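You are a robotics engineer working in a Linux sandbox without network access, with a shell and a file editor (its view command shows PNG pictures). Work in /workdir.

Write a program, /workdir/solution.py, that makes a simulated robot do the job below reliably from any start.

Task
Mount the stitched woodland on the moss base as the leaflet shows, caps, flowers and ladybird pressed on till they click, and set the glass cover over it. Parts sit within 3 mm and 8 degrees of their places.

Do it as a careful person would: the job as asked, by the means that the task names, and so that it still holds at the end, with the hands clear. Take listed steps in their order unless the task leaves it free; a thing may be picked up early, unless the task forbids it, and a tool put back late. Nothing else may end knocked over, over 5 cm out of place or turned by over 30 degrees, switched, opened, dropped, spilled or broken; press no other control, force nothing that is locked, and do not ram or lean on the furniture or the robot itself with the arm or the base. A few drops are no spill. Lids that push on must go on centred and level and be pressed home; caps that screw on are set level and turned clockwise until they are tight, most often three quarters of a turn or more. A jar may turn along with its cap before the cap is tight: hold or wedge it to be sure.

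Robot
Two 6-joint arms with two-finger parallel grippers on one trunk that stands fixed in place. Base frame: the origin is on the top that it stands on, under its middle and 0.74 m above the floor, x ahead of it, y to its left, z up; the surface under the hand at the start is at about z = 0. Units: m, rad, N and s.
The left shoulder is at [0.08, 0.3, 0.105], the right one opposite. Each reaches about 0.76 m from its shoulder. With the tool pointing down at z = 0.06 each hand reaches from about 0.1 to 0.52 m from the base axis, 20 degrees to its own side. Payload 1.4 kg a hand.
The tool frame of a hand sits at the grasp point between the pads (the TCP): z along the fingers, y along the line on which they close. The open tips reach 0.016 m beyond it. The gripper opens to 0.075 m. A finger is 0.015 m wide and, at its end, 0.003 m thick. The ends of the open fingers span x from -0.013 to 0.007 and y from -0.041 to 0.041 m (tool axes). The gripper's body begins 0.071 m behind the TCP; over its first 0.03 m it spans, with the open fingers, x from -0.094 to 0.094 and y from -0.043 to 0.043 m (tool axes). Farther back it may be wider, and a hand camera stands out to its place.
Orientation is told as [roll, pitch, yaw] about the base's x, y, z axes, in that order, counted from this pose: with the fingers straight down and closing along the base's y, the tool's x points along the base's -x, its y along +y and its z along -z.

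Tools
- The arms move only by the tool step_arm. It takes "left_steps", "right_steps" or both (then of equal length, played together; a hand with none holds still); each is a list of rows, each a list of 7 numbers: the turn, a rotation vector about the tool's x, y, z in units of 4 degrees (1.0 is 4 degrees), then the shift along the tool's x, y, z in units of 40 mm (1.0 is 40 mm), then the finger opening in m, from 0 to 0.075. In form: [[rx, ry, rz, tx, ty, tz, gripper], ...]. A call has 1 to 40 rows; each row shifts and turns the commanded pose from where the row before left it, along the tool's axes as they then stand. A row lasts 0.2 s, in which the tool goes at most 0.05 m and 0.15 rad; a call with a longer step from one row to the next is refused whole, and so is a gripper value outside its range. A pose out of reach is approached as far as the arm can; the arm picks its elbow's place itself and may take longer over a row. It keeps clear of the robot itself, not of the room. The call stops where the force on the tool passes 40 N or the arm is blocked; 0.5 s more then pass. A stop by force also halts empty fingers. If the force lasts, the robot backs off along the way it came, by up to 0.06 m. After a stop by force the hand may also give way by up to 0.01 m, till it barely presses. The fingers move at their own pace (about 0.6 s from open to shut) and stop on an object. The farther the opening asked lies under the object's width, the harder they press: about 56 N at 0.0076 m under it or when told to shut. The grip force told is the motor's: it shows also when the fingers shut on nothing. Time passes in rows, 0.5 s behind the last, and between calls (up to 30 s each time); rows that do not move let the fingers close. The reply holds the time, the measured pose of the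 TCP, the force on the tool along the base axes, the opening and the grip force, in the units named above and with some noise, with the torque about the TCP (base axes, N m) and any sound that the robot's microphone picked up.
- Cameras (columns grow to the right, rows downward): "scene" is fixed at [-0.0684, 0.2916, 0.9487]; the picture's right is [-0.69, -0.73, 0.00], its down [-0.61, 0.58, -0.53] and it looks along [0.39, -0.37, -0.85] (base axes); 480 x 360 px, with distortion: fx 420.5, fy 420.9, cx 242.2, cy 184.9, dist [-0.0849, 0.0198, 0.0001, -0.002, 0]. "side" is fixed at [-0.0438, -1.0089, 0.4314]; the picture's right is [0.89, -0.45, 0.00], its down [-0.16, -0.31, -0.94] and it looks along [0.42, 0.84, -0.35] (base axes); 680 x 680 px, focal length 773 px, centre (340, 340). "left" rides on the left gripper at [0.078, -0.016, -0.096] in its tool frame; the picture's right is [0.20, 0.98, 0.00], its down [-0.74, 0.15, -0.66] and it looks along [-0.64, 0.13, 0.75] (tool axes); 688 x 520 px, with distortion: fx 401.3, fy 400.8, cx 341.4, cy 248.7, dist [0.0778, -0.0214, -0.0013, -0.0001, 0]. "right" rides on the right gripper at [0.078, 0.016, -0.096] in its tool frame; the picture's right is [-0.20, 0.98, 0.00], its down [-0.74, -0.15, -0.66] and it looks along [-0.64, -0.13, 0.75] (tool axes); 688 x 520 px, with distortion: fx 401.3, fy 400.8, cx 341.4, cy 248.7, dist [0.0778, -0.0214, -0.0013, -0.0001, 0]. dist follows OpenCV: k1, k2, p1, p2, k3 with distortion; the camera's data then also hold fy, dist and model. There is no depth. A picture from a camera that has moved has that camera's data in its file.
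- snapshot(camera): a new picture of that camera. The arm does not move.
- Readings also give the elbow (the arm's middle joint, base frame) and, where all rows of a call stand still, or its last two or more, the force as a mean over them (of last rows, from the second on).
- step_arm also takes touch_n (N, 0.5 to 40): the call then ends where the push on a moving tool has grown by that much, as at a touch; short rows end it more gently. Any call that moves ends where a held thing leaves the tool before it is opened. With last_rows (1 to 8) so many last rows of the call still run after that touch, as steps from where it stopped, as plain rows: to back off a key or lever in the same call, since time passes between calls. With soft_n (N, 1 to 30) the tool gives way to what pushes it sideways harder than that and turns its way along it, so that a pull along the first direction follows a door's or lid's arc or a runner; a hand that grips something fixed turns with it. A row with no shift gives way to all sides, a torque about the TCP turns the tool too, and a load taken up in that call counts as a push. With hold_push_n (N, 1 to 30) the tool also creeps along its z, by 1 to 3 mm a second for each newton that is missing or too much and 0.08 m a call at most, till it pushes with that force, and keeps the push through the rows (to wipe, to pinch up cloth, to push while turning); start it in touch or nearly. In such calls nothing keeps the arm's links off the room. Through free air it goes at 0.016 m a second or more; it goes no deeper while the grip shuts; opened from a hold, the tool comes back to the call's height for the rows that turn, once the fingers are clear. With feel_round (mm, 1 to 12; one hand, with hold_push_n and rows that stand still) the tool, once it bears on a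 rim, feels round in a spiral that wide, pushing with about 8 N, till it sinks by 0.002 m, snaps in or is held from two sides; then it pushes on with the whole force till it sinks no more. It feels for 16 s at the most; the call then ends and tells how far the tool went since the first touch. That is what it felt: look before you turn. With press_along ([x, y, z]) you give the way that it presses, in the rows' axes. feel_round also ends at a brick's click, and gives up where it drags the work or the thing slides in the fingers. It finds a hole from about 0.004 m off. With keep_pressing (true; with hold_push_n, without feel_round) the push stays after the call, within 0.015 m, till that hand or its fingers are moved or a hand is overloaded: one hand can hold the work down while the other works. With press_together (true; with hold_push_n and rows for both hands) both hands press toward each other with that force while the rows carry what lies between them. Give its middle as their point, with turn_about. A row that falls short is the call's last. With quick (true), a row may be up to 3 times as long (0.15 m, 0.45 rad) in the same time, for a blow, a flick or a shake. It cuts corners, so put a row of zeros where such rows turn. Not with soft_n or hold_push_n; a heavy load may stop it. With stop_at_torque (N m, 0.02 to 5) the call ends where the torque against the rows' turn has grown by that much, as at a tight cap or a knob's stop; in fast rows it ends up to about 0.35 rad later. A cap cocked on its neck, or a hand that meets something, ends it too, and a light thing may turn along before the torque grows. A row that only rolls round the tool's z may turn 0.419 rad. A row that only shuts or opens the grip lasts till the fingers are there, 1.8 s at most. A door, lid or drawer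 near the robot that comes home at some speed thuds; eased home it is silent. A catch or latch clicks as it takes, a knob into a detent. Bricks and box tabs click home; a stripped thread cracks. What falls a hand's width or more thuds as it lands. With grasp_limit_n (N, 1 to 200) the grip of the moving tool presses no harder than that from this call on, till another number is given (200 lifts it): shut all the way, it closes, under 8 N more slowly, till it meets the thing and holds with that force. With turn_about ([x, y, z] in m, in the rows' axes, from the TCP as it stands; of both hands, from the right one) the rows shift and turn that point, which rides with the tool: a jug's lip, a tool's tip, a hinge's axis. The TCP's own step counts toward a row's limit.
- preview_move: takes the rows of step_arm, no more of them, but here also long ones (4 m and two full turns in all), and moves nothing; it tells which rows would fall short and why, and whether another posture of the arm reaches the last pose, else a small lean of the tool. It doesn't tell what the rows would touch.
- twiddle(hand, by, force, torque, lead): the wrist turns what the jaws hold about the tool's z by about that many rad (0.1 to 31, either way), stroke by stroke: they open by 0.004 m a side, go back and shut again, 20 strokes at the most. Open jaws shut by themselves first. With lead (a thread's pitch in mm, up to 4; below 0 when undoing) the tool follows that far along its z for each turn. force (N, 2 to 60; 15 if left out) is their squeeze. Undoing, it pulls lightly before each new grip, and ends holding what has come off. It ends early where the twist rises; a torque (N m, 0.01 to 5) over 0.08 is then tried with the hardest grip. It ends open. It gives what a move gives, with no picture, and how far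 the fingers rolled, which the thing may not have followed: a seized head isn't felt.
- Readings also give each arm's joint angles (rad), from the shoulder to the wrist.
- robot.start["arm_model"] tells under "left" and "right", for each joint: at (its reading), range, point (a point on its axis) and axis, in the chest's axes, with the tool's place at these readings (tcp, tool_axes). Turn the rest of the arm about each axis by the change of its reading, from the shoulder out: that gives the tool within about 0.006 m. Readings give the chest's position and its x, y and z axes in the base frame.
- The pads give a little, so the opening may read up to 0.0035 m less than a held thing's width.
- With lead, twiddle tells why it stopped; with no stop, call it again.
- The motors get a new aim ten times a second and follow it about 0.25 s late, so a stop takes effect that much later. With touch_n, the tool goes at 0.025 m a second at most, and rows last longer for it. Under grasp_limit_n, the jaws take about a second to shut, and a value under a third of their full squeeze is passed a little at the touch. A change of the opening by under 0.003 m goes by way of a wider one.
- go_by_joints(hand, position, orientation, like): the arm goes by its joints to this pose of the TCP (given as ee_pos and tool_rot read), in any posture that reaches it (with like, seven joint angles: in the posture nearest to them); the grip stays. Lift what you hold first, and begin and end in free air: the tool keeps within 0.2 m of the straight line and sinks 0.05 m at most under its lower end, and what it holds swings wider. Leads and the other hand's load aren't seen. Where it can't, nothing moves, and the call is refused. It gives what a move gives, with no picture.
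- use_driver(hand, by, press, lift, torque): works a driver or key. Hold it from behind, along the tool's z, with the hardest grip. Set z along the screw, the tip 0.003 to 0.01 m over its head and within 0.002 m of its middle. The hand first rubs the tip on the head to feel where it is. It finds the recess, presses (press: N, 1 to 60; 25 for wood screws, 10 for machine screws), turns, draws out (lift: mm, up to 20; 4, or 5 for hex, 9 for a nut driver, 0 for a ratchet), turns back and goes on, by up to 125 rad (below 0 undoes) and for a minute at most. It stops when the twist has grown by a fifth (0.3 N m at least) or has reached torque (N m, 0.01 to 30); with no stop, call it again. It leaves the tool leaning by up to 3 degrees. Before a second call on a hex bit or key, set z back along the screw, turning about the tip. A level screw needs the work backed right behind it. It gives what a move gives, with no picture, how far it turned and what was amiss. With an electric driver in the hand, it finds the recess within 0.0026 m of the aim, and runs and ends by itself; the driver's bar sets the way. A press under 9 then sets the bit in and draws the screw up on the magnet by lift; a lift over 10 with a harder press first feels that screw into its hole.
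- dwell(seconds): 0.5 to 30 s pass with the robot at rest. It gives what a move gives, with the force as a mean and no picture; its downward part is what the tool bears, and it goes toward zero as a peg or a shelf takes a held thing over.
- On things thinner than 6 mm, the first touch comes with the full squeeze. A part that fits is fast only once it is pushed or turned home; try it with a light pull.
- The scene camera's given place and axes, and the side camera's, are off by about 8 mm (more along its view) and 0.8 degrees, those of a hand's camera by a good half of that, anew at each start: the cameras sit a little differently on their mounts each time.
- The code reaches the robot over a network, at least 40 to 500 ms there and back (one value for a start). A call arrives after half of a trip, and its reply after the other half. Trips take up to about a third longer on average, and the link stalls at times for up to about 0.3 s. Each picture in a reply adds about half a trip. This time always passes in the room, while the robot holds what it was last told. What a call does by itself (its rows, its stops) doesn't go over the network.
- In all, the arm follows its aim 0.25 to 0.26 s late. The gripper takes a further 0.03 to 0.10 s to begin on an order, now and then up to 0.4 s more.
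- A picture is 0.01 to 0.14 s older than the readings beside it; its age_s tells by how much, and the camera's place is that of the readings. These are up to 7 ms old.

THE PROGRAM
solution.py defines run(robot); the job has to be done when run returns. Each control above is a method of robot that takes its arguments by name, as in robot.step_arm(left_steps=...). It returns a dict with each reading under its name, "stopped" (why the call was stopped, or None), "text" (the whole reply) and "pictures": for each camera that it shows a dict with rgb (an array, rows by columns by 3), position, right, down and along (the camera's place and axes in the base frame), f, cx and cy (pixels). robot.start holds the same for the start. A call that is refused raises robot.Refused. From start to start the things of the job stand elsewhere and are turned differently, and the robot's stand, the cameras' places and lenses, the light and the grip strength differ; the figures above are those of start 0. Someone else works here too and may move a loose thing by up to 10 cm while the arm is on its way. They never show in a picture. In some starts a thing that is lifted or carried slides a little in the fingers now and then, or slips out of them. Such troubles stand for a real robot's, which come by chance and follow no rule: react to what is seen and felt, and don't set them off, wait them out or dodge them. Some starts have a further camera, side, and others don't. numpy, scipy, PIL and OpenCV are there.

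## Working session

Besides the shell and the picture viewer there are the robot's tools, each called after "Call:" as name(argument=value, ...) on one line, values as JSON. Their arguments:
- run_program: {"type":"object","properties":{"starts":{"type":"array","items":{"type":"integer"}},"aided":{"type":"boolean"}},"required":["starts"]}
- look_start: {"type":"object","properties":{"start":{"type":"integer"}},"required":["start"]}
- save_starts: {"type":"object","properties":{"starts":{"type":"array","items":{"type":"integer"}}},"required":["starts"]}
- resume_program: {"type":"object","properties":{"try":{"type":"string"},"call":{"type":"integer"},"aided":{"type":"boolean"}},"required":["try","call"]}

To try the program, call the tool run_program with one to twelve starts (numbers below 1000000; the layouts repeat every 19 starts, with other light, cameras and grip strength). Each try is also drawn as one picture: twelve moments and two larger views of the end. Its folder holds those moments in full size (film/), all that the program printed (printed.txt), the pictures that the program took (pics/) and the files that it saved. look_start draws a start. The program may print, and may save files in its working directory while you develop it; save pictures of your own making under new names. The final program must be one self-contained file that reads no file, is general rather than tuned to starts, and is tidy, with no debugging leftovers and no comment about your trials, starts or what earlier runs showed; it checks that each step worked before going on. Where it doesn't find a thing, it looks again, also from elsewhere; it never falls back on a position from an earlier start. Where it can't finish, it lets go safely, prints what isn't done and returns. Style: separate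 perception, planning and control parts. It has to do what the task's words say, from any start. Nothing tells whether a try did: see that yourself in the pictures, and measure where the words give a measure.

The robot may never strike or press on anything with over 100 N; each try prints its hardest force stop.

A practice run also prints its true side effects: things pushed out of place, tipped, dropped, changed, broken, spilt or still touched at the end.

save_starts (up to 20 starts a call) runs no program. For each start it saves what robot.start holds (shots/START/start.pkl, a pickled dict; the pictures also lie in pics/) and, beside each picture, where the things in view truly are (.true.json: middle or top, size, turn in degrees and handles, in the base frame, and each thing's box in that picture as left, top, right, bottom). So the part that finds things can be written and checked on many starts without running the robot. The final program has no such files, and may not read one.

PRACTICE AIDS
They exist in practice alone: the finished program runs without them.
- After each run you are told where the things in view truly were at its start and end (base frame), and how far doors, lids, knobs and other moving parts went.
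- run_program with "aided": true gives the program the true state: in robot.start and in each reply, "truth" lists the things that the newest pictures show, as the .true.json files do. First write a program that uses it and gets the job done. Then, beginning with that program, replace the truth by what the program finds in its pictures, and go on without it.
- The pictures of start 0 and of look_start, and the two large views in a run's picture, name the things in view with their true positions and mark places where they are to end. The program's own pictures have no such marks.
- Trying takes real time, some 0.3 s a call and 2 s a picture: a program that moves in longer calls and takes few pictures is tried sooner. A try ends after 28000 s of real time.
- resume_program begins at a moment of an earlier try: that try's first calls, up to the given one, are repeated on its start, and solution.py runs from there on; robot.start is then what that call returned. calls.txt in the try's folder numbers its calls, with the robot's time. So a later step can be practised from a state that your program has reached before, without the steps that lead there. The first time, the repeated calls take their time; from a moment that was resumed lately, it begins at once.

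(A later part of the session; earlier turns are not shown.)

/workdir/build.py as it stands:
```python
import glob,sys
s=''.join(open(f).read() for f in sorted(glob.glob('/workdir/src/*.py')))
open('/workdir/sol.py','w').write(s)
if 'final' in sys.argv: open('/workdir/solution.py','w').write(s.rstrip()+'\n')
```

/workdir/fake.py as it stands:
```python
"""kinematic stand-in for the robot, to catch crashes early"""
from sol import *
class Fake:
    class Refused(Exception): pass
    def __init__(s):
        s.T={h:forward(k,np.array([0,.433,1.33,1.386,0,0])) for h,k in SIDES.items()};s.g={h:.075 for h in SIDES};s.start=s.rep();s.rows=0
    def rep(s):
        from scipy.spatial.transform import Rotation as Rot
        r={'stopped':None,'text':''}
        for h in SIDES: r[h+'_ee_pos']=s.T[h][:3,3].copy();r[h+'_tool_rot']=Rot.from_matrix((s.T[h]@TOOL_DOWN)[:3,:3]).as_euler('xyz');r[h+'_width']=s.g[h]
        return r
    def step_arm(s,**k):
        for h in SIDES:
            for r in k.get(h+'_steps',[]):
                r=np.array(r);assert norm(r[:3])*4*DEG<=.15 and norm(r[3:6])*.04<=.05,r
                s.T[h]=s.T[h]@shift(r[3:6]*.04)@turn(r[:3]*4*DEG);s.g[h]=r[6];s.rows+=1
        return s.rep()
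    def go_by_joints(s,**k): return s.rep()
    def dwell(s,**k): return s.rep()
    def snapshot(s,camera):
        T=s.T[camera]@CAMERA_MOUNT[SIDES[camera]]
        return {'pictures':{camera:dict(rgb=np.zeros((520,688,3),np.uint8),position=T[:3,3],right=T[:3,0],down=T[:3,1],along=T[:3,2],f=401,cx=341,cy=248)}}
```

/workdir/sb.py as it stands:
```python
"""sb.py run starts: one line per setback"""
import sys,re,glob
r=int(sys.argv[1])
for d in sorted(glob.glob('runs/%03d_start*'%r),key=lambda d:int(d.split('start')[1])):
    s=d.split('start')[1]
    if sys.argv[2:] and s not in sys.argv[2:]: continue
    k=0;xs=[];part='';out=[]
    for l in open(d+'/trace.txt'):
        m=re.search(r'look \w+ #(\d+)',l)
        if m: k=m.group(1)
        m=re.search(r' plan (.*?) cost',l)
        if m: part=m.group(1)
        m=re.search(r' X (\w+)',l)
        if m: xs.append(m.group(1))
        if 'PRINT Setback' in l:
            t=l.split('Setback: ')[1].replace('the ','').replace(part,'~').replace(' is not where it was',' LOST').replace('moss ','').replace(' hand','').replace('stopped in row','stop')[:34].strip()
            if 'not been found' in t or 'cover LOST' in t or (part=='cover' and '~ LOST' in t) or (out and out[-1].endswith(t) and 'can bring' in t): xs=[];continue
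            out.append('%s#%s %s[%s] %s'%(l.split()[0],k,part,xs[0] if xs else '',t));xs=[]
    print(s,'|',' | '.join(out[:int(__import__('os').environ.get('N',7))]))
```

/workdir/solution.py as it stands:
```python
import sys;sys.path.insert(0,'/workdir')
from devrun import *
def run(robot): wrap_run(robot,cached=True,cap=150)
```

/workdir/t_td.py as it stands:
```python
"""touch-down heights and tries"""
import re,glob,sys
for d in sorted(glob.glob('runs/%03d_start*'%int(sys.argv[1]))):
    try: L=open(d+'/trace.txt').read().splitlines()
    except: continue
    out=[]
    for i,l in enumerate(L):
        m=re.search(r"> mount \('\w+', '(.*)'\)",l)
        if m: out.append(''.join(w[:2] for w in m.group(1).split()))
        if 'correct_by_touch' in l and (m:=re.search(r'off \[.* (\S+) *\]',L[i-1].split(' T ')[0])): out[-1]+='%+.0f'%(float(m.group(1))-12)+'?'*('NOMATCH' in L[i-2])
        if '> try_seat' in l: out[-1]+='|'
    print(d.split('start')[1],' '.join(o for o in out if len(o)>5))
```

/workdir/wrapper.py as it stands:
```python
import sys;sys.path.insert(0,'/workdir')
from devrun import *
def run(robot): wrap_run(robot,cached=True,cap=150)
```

```bash
cd /workdir && sed -i 's/def mi(s,arm,part,grip,tool): arm.glide(tool);return tool/def mi(s,arm,part,grip,tool,depth=0): arm.glide(tool);return tool/; s/sol.agreement=lambda \*a:.9/sol.agreement=lambda *a,**k:.9;Fitter.correct_by_touch=lambda *a:0/' dry.py && timeout 500 python3 dry.py 41 2>&1 | tail; grep -n "inspect" -A6 tmp/999_start0/trace.txt | head -12 | cut -c1-150; rm -f STOP
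```

```text
== layout 41
13/functools.py", line 1025, in __get__
    val = self.func(instance)
  File "/workdir/sol.py", line 924, in segments
    return segment(np.minimum(self.rgb * self.balance, 255))
                              ~~~~~~~~~^~~~~~~~~~~~~~
TypeError: unsupported operand type(s) for *: 'int' and 'NoneType'

cpu 3 views 3 rss 146
sim 36 s, 12 calls, 3 pics, cpu 2, wall est 1 min
```

```bash
cd /workdir && rm -f STOP && sed -i 's/Fitter.correct_by_touch=lambda \*a:0/Fitter.correct_by_touch=lambda *a:0;sol.is_absent=lambda *a:False;sol.may_show_base=lambda *a:True;View.material_at=lambda s,p:np.ones(np.shape(p)[:-1],int)/' dry.py && timeout 500 python3 dry.py 41 2>&1 | tail; grep -n "inspect" -A6 tmp/999_start0/trace.txt | head -12 | cut -c1-150; rm -f STOP
```

```text
== layout 41
The woodland is mounted and covered.
cpu 33 views 148 rss 146
sim 868 s, 328 calls, 148 pics, cpu 32, wall est 23 min
912: 440    0.0    32  > inspect 16
913- 441    0.0    32  travel left [-1.29  0.11  1.55  1.33  0.53  0.9 ] miss [ 0.4  0.3 -0.4]
914- 442    0.0    32  look left #138
915- 442    0.0    32  base [0. 0. 0.] r[0. 0. 0.]
916- 442    0.0    32  seated True inner acorn 0.00 [-0.  0.  0.] r[0. 0. 0.] 
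917- 442    0.0    32  seated True outer acorn 0.00 [ 0. -0.  0.] r[0. 0. 0.] 
918- 442    0.0    32  seated True snail 0.00 [-0. -0. -0.] r[0. 0. 0.] 
--
932: 442    0.0    32  = inspect True
933- 442    0.0    32  plan cover cost 1.9 right 27/164/-50 pick 
934- 442    0.0    32  > pick ('right', 'cover', '[ 273.3 -369.6    1.9] r[-0.6 -0.1 -0.1]')
935- 443    0.0    32   travel right [-0.05 -0.76  2.18  1.36 -0.19  1.89] miss [ 0.7 -0.2  0.7]
```

```bash
cd /workdir && sed -i 's/cap=150/cap=70/' wrapper.py && cp wrapper.py solution.py && rm -f STOP && cp sol.py frozen5/sol23.py
```

```text
(no output)
```

Call:
run_program(starts=[65,66,67,68,69,70,71,72,73,74,75,76], aided=true)

```text
start 65: the program ran to its end; ended at 1571 s after 783 calls; force stops 0; side effects: none; picture: runs/023_start65/film.png
truly, at the start (base frame, m): moss base middle [0.339, -0.061, 0.017], turned -89.0 degrees; stitched snail middle [0.397, 0.44, 0.018], turned -139.0 degrees; stitched acorn middle [0.162, 0.385, 0.021], turned 140.0 degrees; stitched acorn middle [0.579, 0.248, 0.021], turned 16.0 degrees; tall fern middle [0.243, 0.106, 0.005], turned 93.0 degrees; short fern middle [0.464, 0.17, 0.005], turned 14.0 degrees; short toadstool stalk middle [0.505, 0.288, 0.023], turned -146.0 degrees; medium toadstool stalk middle [0.457, 0.436, 0.033], turned 24.0 degrees; tall toadstool stalk middle [0.411, 0.295, 0.05], turned -89.0 degrees; short flower stem middle [0.175, 0.006, 0.027], turned 164.0 degrees; tall flower stem middle [0.412, 0.225, 0.046], turned -89.0 degrees; glass cover middle [0.256, -0.43, 0.091], turned -95.0 degrees; toadstool cap middle [0.445, -0.362, 0.009], turned -42.0 degrees; toadstool cap middle [0.43, -0.219, 0.01], turned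 -77.0 degrees; toadstool cap middle [0.235, -0.244, 0.014], turned -111.0 degrees; flower head middle [0.477, 0.238, 0.009], turned -84.0 degrees
truly, at the end (base frame, m): moss base middle [0.339, -0.062, 0.017], turned -90.0 degrees; stitched snail middle [0.279, -0.054, 0.041], turned -90.0 degrees; stitched acorn middle [0.285, -0.106, 0.043], turned -146.0 degrees; stitched acorn middle [0.317, -0.041, 0.043], turned 101.0 degrees; tall fern middle [0.39, -0.019, 0.073], turned 91.0 degrees; short fern middle [0.383, -0.109, 0.064], turned 91.0 degrees; short toadstool stalk middle [0.319, -0.082, 0.045], turned -166.0 degrees; medium toadstool stalk middle [0.346, -0.014, 0.055], turned -66.0 degrees; tall toadstool stalk middle [0.371, -0.064, 0.066], turned -133.0 degrees; short flower stem middle [0.296, -0.008, 0.049], turned 166.0 degrees; tall flower stem middle [0.336, -0.124, 0.062], turned -136.0 degrees; glass cover middle [0.339, -0.063, 0.109], turned -19.0 degrees; toadstool cap middle [0.319, -0.082, 0.069], turned 11.0 degrees; toadstool cap middle [0.346, -0.014, 0.09], turned -172.0 degrees; toadstool cap middle [0.371, -0.064, 0.116], turned -84.0 degrees; flower head middle [0.296, -0.008, 0.077], turned 21.0 degrees
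Setback: the short fern did not go home.
The woodland is mounted and covered.
cpu 168 views 223 rss 253

start 66: the program ran to its end; ended at 2213 s after 968 calls; force stops 1, the hardest at 40 N; side effects: none; picture: runs/023_start66/film.png
truly, at the start (base frame, m): moss base middle [0.292, -0.145, 0.017], turned -96.0 degrees; stitched snail middle [0.425, 0.323, 0.018], turned -157.0 degrees; stitched acorn middle [0.482, 0.153, 0.021], turned 179.0 degrees; stitched acorn middle [0.195, 0.325, 0.021], turned 131.0 degrees; tall fern middle [0.141, 0.245, 0.005], turned -82.0 degrees; short fern middle [0.33, 0.324, 0.005], turned -106.0 degrees; short toadstool stalk middle [0.557, 0.113, 0.023], turned -77.0 degrees; medium toadstool stalk middle [0.141, 0.303, 0.033], turned -2.0 degrees; tall toadstool stalk middle [0.409, 0.189, 0.05], turned -87.0 degrees; short flower stem middle [0.138, -0.167, 0.027], turned 74.0 degrees; tall flower stem middle [0.413, 0.119, 0.046], turned -87.0 degrees; glass cover middle [0.226, -0.484, 0.091], turned 81.0 degrees; toadstool cap middle [0.463, -0.375, 0.009], turned -156.0 degrees; toadstool cap middle [0.379, -0.339, 0.01], turned -87.0 degrees; toadstool cap middle [0.25, -0.313, 0.014], turned -62.0 degrees; flower head middle [0.469, 0.035, 0.009], turned 80.0 degrees
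truly, at the end (base frame, m): moss base middle [0.291, -0.144, 0.017], turned -96.0 degrees; stitched snail middle [0.232, -0.129, 0.041], turned -96.0 degrees; stitched acorn middle [0.233, -0.182, 0.043], turned 72.0 degrees; stitched acorn middle [0.273, -0.121, 0.043], turned -111.0 degrees; tall fern middle [0.347, -0.107, 0.073], turned -95.0 degrees; short fern middle [0.33, -0.196, 0.064], turned -95.0 degrees; short toadstool stalk middle [0.269, -0.161, 0.045], turned -151.0 degrees; medium toadstool stalk middle [0.304, -0.097, 0.055], turned -139.0 degrees; tall toadstool stalk middle [0.323, -0.15, 0.066], turned -131.0 degrees; short flower stem middle [0.255, -0.085, 0.049], turned 152.0 degrees; tall flower stem middle [0.282, -0.205, 0.062], turned -149.0 degrees; glass cover middle [0.293, -0.145, 0.109], turned 169.0 degrees; toadstool cap middle [0.269, -0.161, 0.069], turned 98.0 degrees; toadstool cap middle [0.304, -0.097, 0.09], turned -34.0 degrees; toadstool cap middle [0.323, -0.15, 0.116], turned -122.0 degrees; flower head middle [0.255, -0.085, 0.077], turned 31.0 degrees
Setback: the snail is not where it was.
Setback: the snail cannot be mounted as it is held.
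Setback: the right hand fell short of its aim.
Setback: the medium stalk is not where it was.
Setback: the short fern has turned against its seat.
The woodland is mounted and covered.
cpu 235 views 274 rss 248

start 67: the program ran to its end; ended at 1383 s after 663 calls; force stops 0; side effects: none; picture: runs/023_start67/film.png
truly, at the start (base frame, m): moss base middle [0.33, -0.129, 0.017], turned -87.0 degrees; stitched snail middle [0.154, 0.302, 0.018], turned 179.0 degrees; stitched acorn middle [0.06, 0.086, 0.021], turned -13.0 degrees; stitched acorn middle [0.112, 0.097, 0.021], turned 168.0 degrees; tall fern middle [0.508, 0.25, 0.005], turned 29.0 degrees; short fern middle [0.559, 0.132, 0.005], turned 21.0 degrees; short toadstool stalk middle [0.153, 0.117, 0.023], turned 151.0 degrees; medium toadstool stalk middle [0.316, 0.326, 0.033], turned 94.0 degrees; tall toadstool stalk middle [0.421, 0.19, 0.05], turned -90.0 degrees; short flower stem middle [0.129, 0.256, 0.027], turned 49.0 degrees; tall flower stem middle [0.421, 0.12, 0.046], turned -90.0 degrees; glass cover middle [0.44, -0.483, 0.091], turned 0.0 degrees; toadstool cap middle [0.175, -0.393, 0.009], turned -63.0 degrees; toadstool cap middle [0.156, -0.217, 0.01], turned 99.0 degrees; toadstool cap middle [0.255, -0.323, 0.014], turned 111.0 degrees; flower head middle [0.147, -0.066, 0.009], turned 15.0 degrees
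truly, at the end (base frame, m): moss base middle [0.33, -0.129, 0.017], turned -87.0 degrees; stitched snail middle [0.27, -0.124, 0.041], turned -88.0 degrees; stitched acorn middle [0.308, -0.109, 0.043], turned 128.0 degrees; stitched acorn middle [0.278, -0.176, 0.043], turned 83.0 degrees; tall fern middle [0.38, -0.084, 0.073], turned 93.0 degrees; short fern middle [0.376, -0.175, 0.064], turned -86.0 degrees; short toadstool stalk middle [0.311, -0.15, 0.045], turned 100.0 degrees; medium toadstool stalk middle [0.335, -0.081, 0.055], turned -106.0 degrees; tall toadstool stalk middle [0.362, -0.131, 0.066], turned -128.0 degrees; tall flower stem middle [0.33, -0.191, 0.062], turned -135.0 degrees; glass cover middle [0.328, -0.13, 0.109], turned 92.0 degrees; toadstool cap middle [0.311, -0.15, 0.069], turned 15.0 degrees; toadstool cap middle [0.335, -0.081, 0.09], turned -94.0 degrees; toadstool cap middle [0.362, -0.131, 0.116], turned 144.0 degrees; flower head middle [0.285, -0.077, 0.077], turned -171.0 degrees; flower head middle [0.33, -0.191, 0.103], turned 66.0 degrees
The woodland is mounted and covered.
cpu 131 views 184 rss 245

start 68: the program ran to its end; ended at 2826 s after 1225 calls; force stops 0; side effects: none; picture: runs/023_start68/film.png
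truly, at the start (base frame, m): moss base middle [0.281, 0.363, 0.017], turned 15.0 degrees; stitched snail middle [0.079, 0.751, 0.018], turned 56.0 degrees; stitched acorn middle [0.448, 0.33, 0.021], turned -85.0 degrees; stitched acorn middle [0.058, 0.495, 0.021], turned -127.0 degrees; tall fern middle [0.611, 0.74, 0.005], turned -33.0 degrees; short fern middle [0.457, 0.399, 0.005], turned 121.0 degrees; short toadstool stalk middle [0.482, 0.536, 0.023], turned -175.0 degrees; medium toadstool stalk middle [0.512, 0.604, 0.033], turned 52.0 degrees; tall toadstool stalk middle [0.421, 0.69, 0.05], turned -90.0 degrees; short flower stem middle [0.162, 0.631, 0.027], turned 140.0 degrees; tall flower stem middle [0.421, 0.62, 0.046], turned -90.0 degrees; glass cover middle [0.443, -0.023, 0.091], turned -164.0 degrees; toadstool cap middle [0.278, -0.027, 0.009], turned 99.0 degrees; toadstool cap middle [0.161, 0.184, 0.01], turned -16.0 degrees; toadstool cap middle [0.468, 0.268, 0.014], turned -13.0 degrees; flower head middle [0.354, 0.618, 0.027], turned 48.0 degrees
truly, at the end (base frame, m): moss base middle [0.281, 0.363, 0.017], turned 14.0 degrees; stitched snail middle [0.288, 0.303, 0.041], turned 14.0 degrees; stitched acorn middle [0.266, 0.337, 0.043], turned -176.0 degrees; stitched acorn middle [0.337, 0.321, 0.043], turned 45.0 degrees; tall fern middle [0.705, 0.745, 0.005], turned -59.0 degrees; short fern middle [0.316, 0.417, 0.064], turned -167.0 degrees; short toadstool stalk middle [0.305, 0.349, 0.045], turned 28.0 degrees; medium toadstool stalk middle [0.232, 0.359, 0.055], turned 4.0 degrees; tall toadstool stalk middle [0.276, 0.394, 0.066], turned -105.0 degrees; short flower stem middle [0.239, 0.309, 0.049], turned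 124.0 degrees; tall flower stem middle [0.342, 0.375, 0.062], turned -95.0 degrees; glass cover middle [0.443, -0.023, 0.091], turned -164.0 degrees; toadstool cap middle [0.278, -0.027, 0.009], turned 99.0 degrees; toadstool cap middle [0.161, 0.184, 0.01], turned -16.0 degrees; toadstool cap middle [0.468, 0.268, 0.014], turned -13.0 degrees; flower head middle [0.354, 0.618, 0.027], turned 48.0 degrees
Setback: the left hand did not get hold of the tall fern.
Setback: the left hand did not get hold of the tall fern.
Setback: the tall fern has not been found.
Setback: the tall fern has not been found.
Setback: the tall fern has not been found.
CAP
cpu 504 views 513 rss 277

start 69: the program ran to its end; ended at 2258 s after 1028 calls; force stops 0; side effects: wd cap2 is still touched; picture: runs/023_start69/film.png
truly, at the start (base frame, m): moss base middle [0.334, 0.266, 0.017], turned 170.0 degrees; stitched snail middle [0.556, 0.611, 0.018], turned -76.0 degrees; stitched acorn middle [0.278, 0.721, 0.01], turned 151.0 degrees; stitched acorn middle [0.603, 0.678, 0.021], turned 8.0 degrees; tall fern middle [0.074, 0.496, 0.005], turned 123.0 degrees; short fern middle [0.551, 0.531, 0.005], turned 174.0 degrees; short toadstool stalk middle [0.118, 0.597, 0.023], turned 100.0 degrees; medium toadstool stalk middle [0.125, 0.647, 0.033], turned -155.0 degrees; tall toadstool stalk middle [0.421, 0.59, 0.05], turned -90.0 degrees; short flower stem middle [0.155, 0.539, 0.027], turned -10.0 degrees; tall flower stem middle [0.421, 0.52, 0.046], turned -90.0 degrees; glass cover middle [0.45, -0.123, 0.091], turned -104.0 degrees; toadstool cap middle [0.429, 0.102, 0.009], turned 119.0 degrees; toadstool cap middle [0.31, 0.072, 0.01],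 turned -84.0 degrees; toadstool cap middle [0.229, 0.085, 0.014], turned 158.0 degrees; flower head middle [0.175, 0.716, 0.009], turned -111.0 degrees
truly, at the end (base frame, m): moss base middle [0.335, 0.264, 0.017], turned 170.0 degrees; stitched snail middle [0.353, 0.322, 0.041], turned 170.0 degrees; stitched acorn middle [0.301, 0.325, 0.043], turned -145.0 degrees; stitched acorn middle [0.359, 0.281, 0.043], turned 23.0 degrees; tall fern middle [0.367, 0.205, 0.073], turned -10.0 degrees; short fern middle [0.28, 0.229, 0.064], turned 169.0 degrees; short toadstool stalk middle [0.318, 0.287, 0.045], turned 28.0 degrees; medium toadstool stalk middle [0.326, 0.233, 0.055], turned 136.0 degrees; tall toadstool stalk middle [0.38, 0.248, 0.066], turned -178.0 degrees; short flower stem middle [0.395, 0.296, 0.049], turned 87.0 degrees; tall flower stem middle [0.274, 0.278, 0.062], turned -113.0 degrees; glass cover middle [0.45, -0.123, 0.091], turned -104.0 degrees; toadstool cap middle [0.318, 0.287, 0.069], turned 140.0 degrees; toadstool cap middle [0.135, 0.599, 0.01], turned -126.0 degrees; toadstool cap middle [0.338, 0.226, 0.104], turned -18.0 degrees; flower head middle [0.395, 0.296, 0.077], turned -173.0 degrees
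Setback: the outer acorn cannot be mounted as it is held.
Setback: stopped in row 15 (left hand): the held thing left the tool; the commanded pose is now the measured o
Setback: the outer acorn has dropped out of the left hand.
Setback: the snail has turned against its seat.
Setback: the outer acorn cannot be mounted as it is held.
CAP
cpu 229 views 275 rss 248

start 70: the program ran to its end; ended at 1473 s after 772 calls; force stops 0; side effects: none; picture: runs/023_start70/film.png
truly, at the start (base frame, m): moss base middle [0.316, 0.27, 0.017], turned -90.0 degrees; stitched snail middle [0.214, 0.731, 0.018], turned 132.0 degrees; stitched acorn middle [0.061, 0.502, 0.021], turned -11.0 degrees; stitched acorn middle [0.473, 0.385, 0.021], turned 5.0 degrees; tall fern middle [0.161, 0.453, 0.005], turned -164.0 degrees; short fern middle [0.505, 0.639, 0.005], turned 59.0 degrees; short toadstool stalk middle [0.479, 0.44, 0.023], turned -126.0 degrees; medium toadstool stalk middle [0.449, 0.34, 0.033], turned 149.0 degrees; tall toadstool stalk middle [0.421, 0.59, 0.05], turned -90.0 degrees; short flower stem middle [0.022, 0.52, 0.027], turned -42.0 degrees; tall flower stem middle [0.421, 0.52, 0.046], turned -90.0 degrees; glass cover middle [0.202, -0.089, 0.091], turned 147.0 degrees; toadstool cap middle [0.502, -0.037, 0.009], turned -74.0 degrees; toadstool cap middle [0.407, 0.081, 0.01], turned -84.0 degrees; toadstool cap middle [0.116, 0.109, 0.014], turned -105.0 degrees; flower head middle [0.239, 0.64, 0.027], turned -52.0 degrees
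truly, at the end (base frame, m): moss base middle [0.316, 0.27, 0.017], turned -90.0 degrees; stitched snail middle [0.256, 0.278, 0.041], turned -90.0 degrees; stitched acorn middle [0.295, 0.291, 0.043], turned -89.0 degrees; stitched acorn middle [0.262, 0.226, 0.043], turned -143.0 degrees; tall fern middle [0.368, 0.313, 0.073], turned 91.0 degrees; short fern middle [0.36, 0.222, 0.064], turned 90.0 degrees; short toadstool stalk middle [0.296, 0.25, 0.045], turned 163.0 degrees; medium toadstool stalk middle [0.324, 0.318, 0.055], turned 157.0 degrees; tall toadstool stalk middle [0.348, 0.267, 0.066], turned -144.0 degrees; short flower stem middle [0.274, 0.324, 0.049], turned -9.0 degrees; tall flower stem middle [0.313, 0.208, 0.062], turned -10.0 degrees; glass cover middle [0.314, 0.271, 0.109], turned -123.0 degrees; toadstool cap middle [0.296, 0.25, 0.069], turned -59.0 degrees; toadstool cap middle [0.324, 0.318, 0.09], turned 170.0 degrees; toadstool cap middle [0.348, 0.267, 0.116], turned 99.0 degrees; flower head middle [0.274, 0.324, 0.077], turned -97.0 degrees
The woodland is mounted and covered.
cpu 177 views 220 rss 244

start 71: the program ran to its end; ended at 1433 s after 673 calls; force stops 2, the hardest at 40 N; side effects: none; picture: runs/023_start71/film.png
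truly, at the start (base frame, m): moss base middle [0.355, -0.038, 0.017], turned -80.0 degrees; stitched snail middle [0.387, 0.431, 0.018], turned 37.0 degrees; stitched acorn middle [0.194, 0.021, 0.021], turned -124.0 degrees; stitched acorn middle [0.14, 0.054, 0.021], turned 24.0 degrees; tall fern middle [0.083, 0.156, 0.005], turned -61.0 degrees; short fern middle [0.601, 0.345, 0.005], turned 111.0 degrees; short toadstool stalk middle [0.173, 0.304, 0.023], turned 118.0 degrees; medium toadstool stalk middle [0.504, 0.284, 0.033], turned -84.0 degrees; tall toadstool stalk middle [0.421, 0.29, 0.05], turned -90.0 degrees; short flower stem middle [0.486, 0.14, 0.027], turned 139.0 degrees; tall flower stem middle [0.421, 0.22, 0.046], turned -90.0 degrees; glass cover middle [0.422, -0.39, 0.091], turned 28.0 degrees; toadstool cap middle [0.175, -0.095, 0.009], turned 28.0 degrees; toadstool cap middle [0.218, -0.337, 0.01], turned 22.0 degrees; toadstool cap middle [0.239, -0.22, 0.014], turned 82.0 degrees; flower head middle [0.209, 0.393, 0.011], turned -178.0 degrees
truly, at the end (base frame, m): moss base middle [0.354, -0.038, 0.017], turned -81.0 degrees; stitched snail middle [0.294, -0.039, 0.041], turned -81.0 degrees; stitched acorn middle [0.308, -0.09, 0.043], turned 22.0 degrees; stitched acorn middle [0.33, -0.02, 0.043], turned -4.0 degrees; tall fern middle [0.399, 0.012, 0.073], turned -81.0 degrees; short fern middle [0.406, -0.078, 0.064], turned 98.0 degrees; short toadstool stalk middle [0.338, -0.061, 0.045], turned 120.0 degrees; medium toadstool stalk middle [0.355, 0.011, 0.055], turned -154.0 degrees; tall toadstool stalk middle [0.387, -0.035, 0.066], turned -129.0 degrees; short flower stem middle [0.304, 0.009, 0.049], turned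 140.0 degrees; tall flower stem middle [0.361, -0.099, 0.062], turned -123.0 degrees; glass cover middle [0.354, -0.04, 0.109], turned 104.0 degrees; toadstool cap middle [0.338, -0.061, 0.069], turned -152.0 degrees; toadstool cap middle [0.355, 0.011, 0.09], turned -76.0 degrees; toadstool cap middle [0.387, -0.035, 0.116], turned -117.0 degrees; flower head middle [0.304, 0.009, 0.077], turned 58.0 degrees
The woodland is mounted and covered.
cpu 142 views 193 rss 254

start 72: the program ran to its end; ended at 2358 s after 870 calls; force stops 0; side effects: none; picture: runs/023_start72/film.png
truly, at the start (base frame, m): moss base middle [0.304, 0.152, 0.017], turned -89.0 degrees; stitched snail middle [0.113, 0.544, 0.018], turned -108.0 degrees; stitched acorn middle [0.136, 0.129, 0.021], turned -20.0 degrees; stitched acorn middle [0.176, 0.456, 0.021], turned 132.0 degrees; tall fern middle [0.507, 0.532, 0.005], turned -166.0 degrees; short fern middle [0.587, 0.588, 0.005], turned 15.0 degrees; short toadstool stalk middle [0.161, 0.214, 0.023], turned 60.0 degrees; medium toadstool stalk middle [0.54, 0.452, 0.033], turned -45.0 degrees; tall toadstool stalk middle [0.421, 0.49, 0.05], turned -90.0 degrees; short flower stem middle [0.158, 0.31, 0.027], turned -90.0 degrees; tall flower stem middle [0.421, 0.42, 0.046], turned -90.0 degrees; glass cover middle [0.406, -0.208, 0.091], turned -5.0 degrees; toadstool cap middle [0.051, 0.077, 0.009], turned 114.0 degrees; toadstool cap middle [0.105, -0.11, 0.01], turned -79.0 degrees; toadstool cap middle [0.235, -0.031, 0.014], turned -124.0 degrees; flower head middle [0.413, 0.583, 0.027], turned 156.0 degrees
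truly, at the end (base frame, m): moss base middle [0.304, 0.152, 0.017], turned -89.0 degrees; stitched snail middle [0.244, 0.159, 0.041], turned -89.0 degrees; stitched acorn middle [0.251, 0.107, 0.043], turned -120.0 degrees; stitched acorn middle [0.283, 0.173, 0.043], turned 1.0 degrees; tall fern middle [0.355, 0.195, 0.073], turned 90.0 degrees; short fern middle [0.349, 0.105, 0.064], turned -89.0 degrees; short toadstool stalk middle [0.284, 0.132, 0.045], turned -9.0 degrees; medium toadstool stalk middle [0.311, 0.2, 0.055], turned -58.0 degrees; tall toadstool stalk middle [0.336, 0.15, 0.066], turned -145.0 degrees; short flower stem middle [0.261, 0.205, 0.049], turned 91.0 degrees; tall flower stem middle [0.302, 0.09, 0.062], turned -165.0 degrees; glass cover middle [0.383, -0.211, 0.091], turned -153.0 degrees; toadstool cap middle [0.284, 0.132, 0.069], turned -84.0 degrees; toadstool cap middle [0.311, 0.2, 0.09], turned 126.0 degrees; toadstool cap middle [0.336, 0.15, 0.116], turned 128.0 degrees; flower head middle [0.261, 0.205, 0.077], turned 106.0 degrees
Setback: the left hand did not get hold of the short fern.
Setback: the left hand did not get hold of the short fern.
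Setback: the left hand did not get hold of the short fern.
Setback: the moss base does not show under the cover.
Setback: the moss base does not show under the cover.
Not done: cover.
cpu 213 views 227 rss 282

start 73: the program ran to its end; ended at 2017 s after 919 calls; force stops 1, the hardest at 40 N; side effects: none; picture: runs/023_start73/film.png
truly, at the start (base frame, m): moss base middle [0.313, -0.169, 0.017], turned -84.0 degrees; stitched snail middle [0.19, 0.182, 0.007], turned -58.0 degrees; stitched acorn middle [0.544, 0.178, 0.021], turned -115.0 degrees; stitched acorn middle [0.357, -0.013, 0.01], turned -178.0 degrees; tall fern middle [0.346, 0.319, 0.005], turned -113.0 degrees; short fern middle [0.092, -0.091, 0.005], turned -172.0 degrees; short toadstool stalk middle [0.455, 0.273, 0.028], turned 38.0 degrees; medium toadstool stalk middle [0.536, 0.24, 0.033], turned 105.0 degrees; tall toadstool stalk middle [0.421, 0.19, 0.05], turned -90.0 degrees; short flower stem middle [0.332, 0.361, 0.027], turned 31.0 degrees; tall flower stem middle [0.421, 0.12, 0.046], turned -90.0 degrees; glass cover middle [0.136, -0.489, 0.091], turned -110.0 degrees; toadstool cap middle [0.386, -0.347, 0.009], turned -85.0 degrees; toadstool cap middle [0.386, -0.45, 0.01], turned 139.0 degrees; toadstool cap middle [0.15, -0.318, 0.014], turned -1.0 degrees; flower head middle [0.152, 0.009, 0.009], turned 45.0 degrees
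truly, at the end (base frame, m): moss base middle [0.313, -0.168, 0.017], turned -84.0 degrees; stitched snail middle [0.252, -0.167, 0.041], turned -84.0 degrees; stitched acorn middle [0.264, -0.218, 0.043], turned -142.0 degrees; tall fern middle [0.361, -0.121, 0.073], turned 97.0 degrees; short fern middle [0.362, -0.212, 0.064], turned 96.0 degrees; short toadstool stalk middle [0.295, -0.19, 0.045], turned -36.0 degrees; medium toadstool stalk middle [0.316, -0.12, 0.055], turned 50.0 degrees; tall toadstool stalk middle [0.345, -0.168, 0.066], turned -106.0 degrees; short flower stem middle [0.266, -0.119, 0.049], turned 163.0 degrees; tall flower stem middle [0.316, -0.23, 0.062], turned -119.0 degrees; glass cover middle [0.312, -0.17, 0.109], turned 15.0 degrees; toadstool cap middle [0.295, -0.19, 0.069], turned 152.0 degrees; toadstool cap middle [0.316, -0.12, 0.09], turned 47.0 degrees; toadstool cap middle [0.345, -0.168, 0.116], turned -23.0 degrees; flower head middle [0.266, -0.119, 0.077], turned -4.0 degrees; flower head middle [0.316, -0.23, 0.103], turned 87.0 degrees
Setback: the left hand did not get hold of the snail.
Setback: the short stem is not where it was.
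Setback: the short stem has not been found.
Setback: the cover does not sit in its place.
The woodland is mounted and covered.
cpu 284 views 288 rss 275

start 74: the program ran to its end; ended at 1325 s after 708 calls; force stops 0; side effects: none; picture: runs/023_start74/film.png
truly, at the start (base frame, m): moss base middle [0.306, -0.052, 0.017], turned 89.0 degrees; stitched snail middle [0.626, 0.288, 0.018], turned 160.0 degrees; stitched acorn middle [0.428, 0.426, 0.021], turned 1.0 degrees; stitched acorn middle [0.126, 0.053, 0.021], turned -9.0 degrees; tall fern middle [0.498, 0.253, 0.005], turned -15.0 degrees; short fern middle [0.144, 0.182, 0.005], turned -54.0 degrees; short toadstool stalk middle [0.171, 0.319, 0.023], turned -178.0 degrees; tall toadstool stalk middle [0.421, 0.29, 0.05], turned -90.0 degrees; tall flower stem middle [0.421, 0.22, 0.046], turned -90.0 degrees; glass cover middle [0.26, -0.42, 0.091], turned 89.0 degrees; toadstool cap middle [0.458, -0.221, 0.009], turned -93.0 degrees; toadstool cap middle [0.425, -0.319, 0.01], turned -63.0 degrees; toadstool cap middle [0.263, -0.259, 0.014], turned 23.0 degrees; flower head middle [0.488, 0.385, 0.009], turned 143.0 degrees; flower head middle [0.383, 0.351, 0.027], turned -136.0 degrees; ladybird middle [0.558, -0.297, 0.007], turned -117.0 degrees
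truly, at the end (base frame, m): moss base middle [0.306, -0.052, 0.017], turned 89.0 degrees; stitched snail middle [0.366, -0.061, 0.041], turned 89.0 degrees; stitched acorn middle [0.361, -0.009, 0.043], turned -77.0 degrees; stitched acorn middle [0.327, -0.073, 0.043], turned 160.0 degrees; tall fern middle [0.253, -0.093, 0.073], turned -91.0 degrees; short fern middle [0.263, -0.003, 0.064], turned -90.0 degrees; short toadstool stalk middle [0.326, -0.032, 0.045], turned -37.0 degrees; tall toadstool stalk middle [0.274, -0.048, 0.066], turned -149.0 degrees; short flower stem middle [0.347, -0.107, 0.049], turned 24.0 degrees; tall flower stem middle [0.31, 0.01, 0.062], turned -133.0 degrees; glass cover middle [0.304, -0.053, 0.109], turned 175.0 degrees; toadstool cap middle [0.326, -0.032, 0.069], turned -73.0 degrees; toadstool cap middle [0.297, -0.1, 0.09], turned -35.0 degrees; toadstool cap middle [0.274, -0.048, 0.116], turned 56.0 degrees; flower head middle [0.347, -0.107, 0.077], turned -66.0 degrees; flower head middle [0.31, 0.01, 0.103], turned 168.0 degrees
The woodland is mounted and covered.
cpu 142 views 200 rss 254

start 75: the program ran to its end; ended at 2167 s after 962 calls; force stops 0; side effects: none; picture: runs/023_start75/film.png
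truly, at the start (base frame, m): moss base middle [0.316, 0.266, 0.017], turned -82.0 degrees; stitched snail middle [0.313, 0.736, 0.018], turned 155.0 degrees; stitched acorn middle [0.154, 0.353, 0.021], turned 37.0 degrees; stitched acorn middle [0.563, 0.523, 0.021], turned -57.0 degrees; tall fern middle [0.082, 0.566, 0.005], turned -36.0 degrees; short fern middle [0.51, 0.608, 0.005], turned 137.0 degrees; short toadstool stalk middle [0.479, 0.241, 0.023], turned 34.0 degrees; medium toadstool stalk middle [0.08, 0.463, 0.033], turned -166.0 degrees; tall toadstool stalk middle [0.421, 0.59, 0.05], turned -90.0 degrees; short flower stem middle [0.162, 0.477, 0.027], turned -109.0 degrees; tall flower stem middle [0.421, 0.52, 0.046], turned -90.0 degrees; glass cover middle [0.357, -0.124, 0.091], turned 166.0 degrees; toadstool cap middle [0.065, 0.157, 0.009], turned -147.0 degrees; toadstool cap middle [0.086, 0.066, 0.01], turned -130.0 degrees; toadstool cap middle [0.228, 0.083, 0.014], turned -158.0 degrees; flower head middle [0.088, 0.626, 0.009], turned -117.0 degrees
truly, at the end (base frame, m): moss base middle [0.317, 0.267, 0.017], turned -82.0 degrees; stitched snail middle [0.256, 0.266, 0.041], turned -82.0 degrees; stitched acorn middle [0.293, 0.284, 0.043], turned -155.0 degrees; stitched acorn middle [0.27, 0.216, 0.043], turned 109.0 degrees; tall fern middle [0.362, 0.316, 0.073], turned 97.0 degrees; short fern middle [0.367, 0.226, 0.064], turned 98.0 degrees; short toadstool stalk middle [0.3, 0.244, 0.045], turned -121.0 degrees; medium toadstool stalk middle [0.318, 0.315, 0.055], turned 108.0 degrees; tall toadstool stalk middle [0.349, 0.268, 0.066], turned -155.0 degrees; short flower stem middle [0.267, 0.314, 0.049],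 turned 129.0 degrees; tall flower stem middle [0.323, 0.205, 0.062], turned -171.0 degrees; glass cover middle [0.315, 0.267, 0.109], turned -114.0 degrees; toadstool cap middle [0.3, 0.244, 0.069], turned 10.0 degrees; toadstool cap middle [0.318, 0.315, 0.09], turned 14.0 degrees; toadstool cap middle [0.349, 0.268, 0.116], turned -132.0 degrees; flower head middle [0.267, 0.314, 0.077], turned -53.0 degrees
Setback: the left hand has lost sight of the outer acorn.
Setback: the outer acorn has not been found.
Setback: the outer acorn is not where it was.
Setback: the left hand has lost sight of the outer acorn.
Setback: the left hand did not get hold of the outer acorn.
The woodland is mounted and covered.
cpu 325 views 289 rss 244

start 76: the program ran to its end; ended at 1450 s after 712 calls; force stops 0; side effects: none; picture: runs/023_start76/film.png
truly, at the start (base frame, m): moss base middle [0.316, -0.13, 0.017], turned -90.0 degrees; stitched snail middle [0.514, 0.139, 0.018], turned -112.0 degrees; stitched acorn middle [0.113, -0.031, 0.021], turned 73.0 degrees; stitched acorn middle [0.478, -0.073, 0.021], turned 152.0 degrees; tall fern middle [0.578, 0.173, 0.005], turned -175.0 degrees; short fern middle [0.492, 0.222, 0.005], turned 6.0 degrees; short toadstool stalk middle [0.565, 0.217, 0.023], turned 133.0 degrees; medium toadstool stalk middle [0.525, 0.321, 0.033], turned 141.0 degrees; tall toadstool stalk middle [0.421, 0.19, 0.05], turned -90.0 degrees; short flower stem middle [0.088, 0.065, 0.027], turned -18.0 degrees; tall flower stem middle [0.421, 0.12, 0.046], turned -90.0 degrees; glass cover middle [0.243, -0.502, 0.091], turned 56.0 degrees; toadstool cap middle [0.459, -0.292, 0.009], turned 30.0 degrees;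 toadstool cap middle [0.321, -0.287, 0.01], turned -137.0 degrees; toadstool cap middle [0.223, -0.298, 0.014], turned -45.0 degrees; flower head middle [0.464, -0.025, 0.009], turned 169.0 degrees
truly, at the end (base frame, m): moss base middle [0.316, -0.13, 0.017], turned -90.0 degrees; stitched snail middle [0.256, -0.122, 0.041], turned -90.0 degrees; stitched acorn middle [0.262, -0.174, 0.043], turned 13.0 degrees; stitched acorn middle [0.295, -0.109, 0.043], turned 167.0 degrees; tall fern middle [0.368, -0.088, 0.073], turned -90.0 degrees; short fern middle [0.36, -0.178, 0.064], turned -90.0 degrees; short toadstool stalk middle [0.296, -0.15, 0.045], turned 74.0 degrees; medium toadstool stalk middle [0.324, -0.082, 0.055], turned 73.0 degrees; tall toadstool stalk middle [0.348, -0.133, 0.066], turned -129.0 degrees; short flower stem middle [0.274, -0.076, 0.049], turned 124.0 degrees; tall flower stem middle [0.313, -0.192, 0.062], turned -121.0 degrees; glass cover middle [0.315, -0.131, 0.109], turned 162.0 degrees; toadstool cap middle [0.296, -0.15, 0.069], turned 56.0 degrees; toadstool cap middle [0.324, -0.082, 0.09], turned 84.0 degrees; toadstool cap middle [0.348, -0.133, 0.116], turned 113.0 degrees; flower head middle [0.274, -0.076, 0.077], turned 173.0 degrees
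Setback: out of the left hand's reach.
The woodland is mounted and covered.
cpu 148 views 206 rss 254
```

```bash
cd /workdir && python3 build.py final && N=9 python3 sb.py 23; python3 t_td.py 23
```

```text
65 | 469#140 short fern[mount] ~ did not go home.
66 | 163#58 snail[lower] ~ LOST. | 175#63 snail[] ~ cannot be mounted as it is held. | 280#88 medium stalk[close_on] right fell short of its aim. | 286#89 medium stalk[pick] ~ LOST. | 469#141 short fern[touch_down] ~ has turned against its seat. | 586#173 short fern[mount] ~ did not go home. | 590#173 short fern[set_down] right arm came against something. | 595#173 short fern[set_down] right arm came against something. | 603#174 short fern[set_down] ~ LOST.
67 | 
68 | 292#89 tall fern[close_on] left did not get hold of ~. | 317#94 tall fern[close_on] left did not get hold of ~.
69 | 139#52 outer acorn[] ~ cannot be mounted as it is held. | 141#52 outer acorn[lower] stop 15 (left): held thing left to | 142#52 outer acorn[recover] ~ has dropped out of left. | 184#64 snail[touch_down] ~ has turned against its seat. | 223#74 outer acorn[] ~ cannot be mounted as it is held. | 708#200 brown cap[set_down] ~ has turned against its seat. | 730#205 brown cap[touch_down] ~ has turned against its seat. | 771#215 brown cap[touch_down] ~ has turned against its seat. | 773#215 brown cap[lower] stop 34 (left): held thing left to
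70 | 
71 | 
72 | 367#113 short fern[close_on] left did not get hold of ~. | 386#119 short fern[close_on] left did not get hold of ~. | 402#124 short fern[close_on] left did not get hold of ~. | 693#199 cover[set_cover] base does not show under ~. | 703#200 cover[set_cover] base does not show under ~. | 713#201 cover[set_cover] base does not show under ~. | 744#207 cover[set_cover] base does not show under ~. | 753#208 cover[set_cover] base does not show under ~. | 762#209 cover[set_cover] base does not show under ~.
73 | 170#59 snail[close_on] left did not get hold of ~. | 479#146 short stem[pick] ~ LOST. | 888#273 cover[check_seated] ~ does not sit in its place.
74 | 
75 | 130#49 outer acorn[pick] left has lost sight of ~. | 219#93 outer acorn[pick] ~ LOST. | 267#106 outer acorn[pick] left has lost sight of ~. | 282#110 outer acorn[close_on] left did not get hold of ~. | 496#166 tall fern[close_on] right did not get hold of ~. | 507#168 tall fern[close_on] right did not get hold of ~.
76 | 349#105 tall fern[touch_down] out of left's reach.
65 inac-1| ouac-1| shst-1| mest-1| tast-1| tafe-3| shfe-1|||||||| shfe-0| shst-2| tast-1|
66 inac-2| ouac-1| shst-0| mest-0| tast-1| tafe-2| shfe-12-5-0|||||||| shst-0| tast-1| shfe+1|
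67 inac-1| ouac-2| shst-1| mest+2| tast-0| tafe-1| shfe-1| shst-2| tast-1|
68 inac+0| ouac-1| shst+1| mest-0| tast-1| shfe+1| shst+0| tast+0|
69 inac+0| ouac+2| shst+1| mest+4| tast-1| tafe-1| shfe+2| shst-1| tast+1| yeca|-6| brca|+18 brca|+19? reca|-16-16-6|||||||| reca|-15-15-9||||
70 inac-0| ouac+0| shst+1| mest+1| tast+0| tafe-1| shfe-2||||||| shst-1| tast-2|
71 inac-0| ouac-1| shst+1| mest-2| tast+0| tafe-3| shfe-1||| shst-2| tast-1|
72 inac-1| ouac-2| shst-0| mest+1| tast+1| tafe-5-0| shst-1| tast+0| shfe-1|
73 inac-1| ouac-0| shst-1| mest-1| tast-0| tafe-4|| shfe-1| shst+1| tast+0| la|+6+5
74 inac-1| ouac-0| shst+1| mest-2| tast-1| tafe-3| shfe-3| shst-1| tast-3| brca|-6| la|-9|
75 inac-0| ouac+1||| shst+2| mest-2| tast-0| tafe+1| shfe-2|||||| shst-1| tast-1|
76 inac+1| ouac-1| shst-2|| mest-0| tast-1| tafe-6-1| shfe-1| shst-1| tast+0|
```

```bash
cd /workdir && awk '/> inspect 16/{c++} c>=1' runs/023_start72/trace.txt | grep -v "seated" | cut -c1-5,19-150 | head -90
```

```text
 679  > inspect 16
 680  travel left [-0.37 -0.24  1.72  1.47 -0.13  1.94] miss [ 0.7 -0.5  0. ]
 681  look left #197
 681  base [-1.9 -2.   1.2] r[ 0.1 -0.3 -0. ]
 682  travel left [-0.8  -0.28  1.82  1.21  0.16 -1.51] miss [0.6 0.4 0. ]
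 683  look left #198
 683  base [ 0.8 -0.   0.1] r[0.3 0.4 0. ]
 683  = inspect True
 683  plan cover cost 2.2 right 27/165/-60 pick 
 683  > pick ('right', 'cover', '[ 386.4 -214.4    1.9] r[-0.4 -0.5 -1.8]')
 684   travel right [-0.51  0.25  1.68  1.39  0.78  0.23] miss [ 1.1 -2.1 -0.3]
 685   look right #199
 685   confirm cover 0.84 [-2.2 -4.   0.3] r[ 0.3 -0.1  3.8]
 687   travel right [-0.09 -0.47  2.17  0.48  0.72 -0.48] miss [-0.6 -0.2 -0.3]
 688   glide miss [ 0.1 -0.8  0.8] F[-0.5 -1.3  2. ] w44.7  
 688   reach_round d [0. 0. 0.] 0.84
 688   > close_on ('right', 'cover', '27/165/-60')
 688    settle miss [ 0.1 -0.8  0.8]
 689    = F[-1.8 -2.9  5. ] w27.4
 690   glide miss [-1.2 -0.1 -3.6] F[-2.6  1.1 -9.6] w27.4  
 690  plan cover cost 2.8 right 27/166/-60 
 690  > set_cover 
 691   travel left [ 0.8  -0.3   1.35  1.3   0.    0.  ] miss [ 0.3 -0.8  0.7]
 692   travel right [ 1.04  0.32  0.88  0.79  0.25 -0.08] miss [ 1.9 -1.8 -6.4]
 693   X set_cover BaseMoved the moss base does not show under the cover
 693  PRINT Setback: the moss base does not show under the cover.
 693  > recover the moss base does not show under the cover
 695   glide miss [ 2.  -0.7 -5.1] F[ -3.9  -5.6 -12.1] w27.4  off [  6.4   2.2 140. ]
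 696   travel left [ 0.8  -0.3   1.35  1.3   0.    0.  ] miss [-0.4 -0.8  1.3]
 698   travel right [-0.8  -0.3   1.35  1.3  -0.   -0.  ] miss [ 2.6  0.3 -4.4]
 698   > seek_base 
 699    travel left [-0.28 -0.46  1.9   1.32 -0.29 -0.98] miss [0.8 0.6 0. ]
 700    look left #200
 700    base [-0.  -1.1  0.6] r[ 0.3 -0.2  0. ]
 700  plan cover cost 4.1 right 27/166/-60 
 700  > set_cover 
 701   travel left [ 0.8  -0.3   1.35  1.3   0.    0.  ] miss [ 0.3 -0.3  0.4]
 703   travel right [ 1.14  0.3   0.9   0.77 -0.07  0.09] miss [ 3.1 -3.1 -6.1]
 703   X set_cover BaseMoved the moss base does not show under the cover
 703  PRINT Setback: the moss base does not show under the cover.
 703  > recover the moss base does not show under the cover
 705   glide miss [ 1.  -0.6 -5. ] F[ -3.   -5.3 -11.5] w27.4  off [  8.3   3.7 140.1]
 706   travel left [ 0.8  -0.3   1.35  1.3   0.    0.  ] miss [ 0.9 -0.4  1.8]
 708   travel right [-0.8  -0.3   1.35  1.3  -0.   -0.  ] miss [ 2.1 -0.4  1. ]
 708   > seek_base 
 709    travel left [ 0.6  -0.42  2.21  1.46 -0.85 -1.9 ] miss [0.5 1.1 0.6]
 710    look left #201
 710    base [-1.6  1.2 -1.4] r[-0.6 -0.2 -0.1]
 710  plan cover cost 4.3 right 27/166/-60 
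 710  > set_cover 
 711   travel left [ 0.8  -0.3   1.35  1.3   0.    0.  ] miss [ 0.3 -1.3 -0.1]
 713   travel right [ 1.04  0.35  0.83  0.81  0.24 -0.08] miss [ 2.6 -0.8 -5.5]
 713   X set_cover BaseMoved the moss base does not show under the cover
 713  PRINT Setback: the moss base does not show under the cover.
 713  > recover the moss base does not show under the cover
 715   glide miss [ 1.  -0.2 -5.5] F[ -3.2  -4.6 -11.3] w27.4  off [  5.8   0.2 139.6]
 716   travel left [ 0.8  -0.3   1.35  1.3   0.    0.  ] miss [ 0.6 -1.1  1.3]
 718   travel right [-0.8  -0.3   1.35  1.3  -0.   -0.  ] miss [2.2 1.4 2.5]
 718   > seek_base 
 719    travel left [ 0.81 -0.55  2.46  1.44 -1.03 -1.63] miss [0.2 0.2 0.3]
 720    look left #202
 720    base [-1.   0.4 -0. ] r[0.1 0.4 0.2]
 720  > put_away right
 720   > set_down right
 720    > lower right
 721     travel right [-0.07 -0.18  1.4   1.21  0.93 -0.8 ] miss [ 0.1 -2.3 -3.9]
 722     glide miss [ 1.7 -0.3  6.2] F[ 2.5 -3.6  2.4] w27.3  
 722     > let_go right
 723      relax 
 725      glide miss [ 2.1  0.  -3.8] F[-0.1  2.2 -2.9] w45.3  
 726     travel right [-0.5   0.05  1.93  1.34  0.8   0.23] miss [-2.4  1.5 -4.4]
 727     look right #203
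 727     confirm cover 0.79 [-1.7  0.6  0.3] r[0.  0.1 1.5]
 727  > inspect 16
 728  travel left [ 0.4  -0.48  2.05  1.43 -0.68 -0.7 ] miss [1.  0.  0.4]
 729  look left #204
 729  base [ 1.6 -0.8  1.1] r[ 0.4 -0.3 -0.1]
 730  travel left [-0.01 -0.39  1.9   1.45 -0.3   1.96] miss [ 0.6 -1.   0. ]
 731  look left #205
 731  base [-0.3  0.1 -0.1] r[-0.3 -0.1 -0.1]
 732  travel left [-1.3  -0.6   2.2   1.17  0.53 -1.81] miss [ 0.6 -0.7  1.5]
 733  look left #206
 733  base [ 1.7 -0.3  1.3] r[0.4 0.  0.1]
 733  = inspect True
 733  plan cover cost 3.2 right 27/165/-60 pick 
 733  > pick ('right', 'cover', '[ 348.8 -205.6    1.5] r[ 0.1 -0.7 62.5]')
 734   travel right [-0.45 -0.08  1.96  1.26  0.72  0.43] miss [ 0.5 -0.4  0.6]
 735   look right #207
 735   confirm cover 0.84 [ 1.1 -0.1  1. ] r[ 0.2 -0.4  4. ]
 736   travel right [ 0.79 -0.56  2.2   0.62 -0.8   0.71] miss [ 0.8 -0.3  0.7]
```

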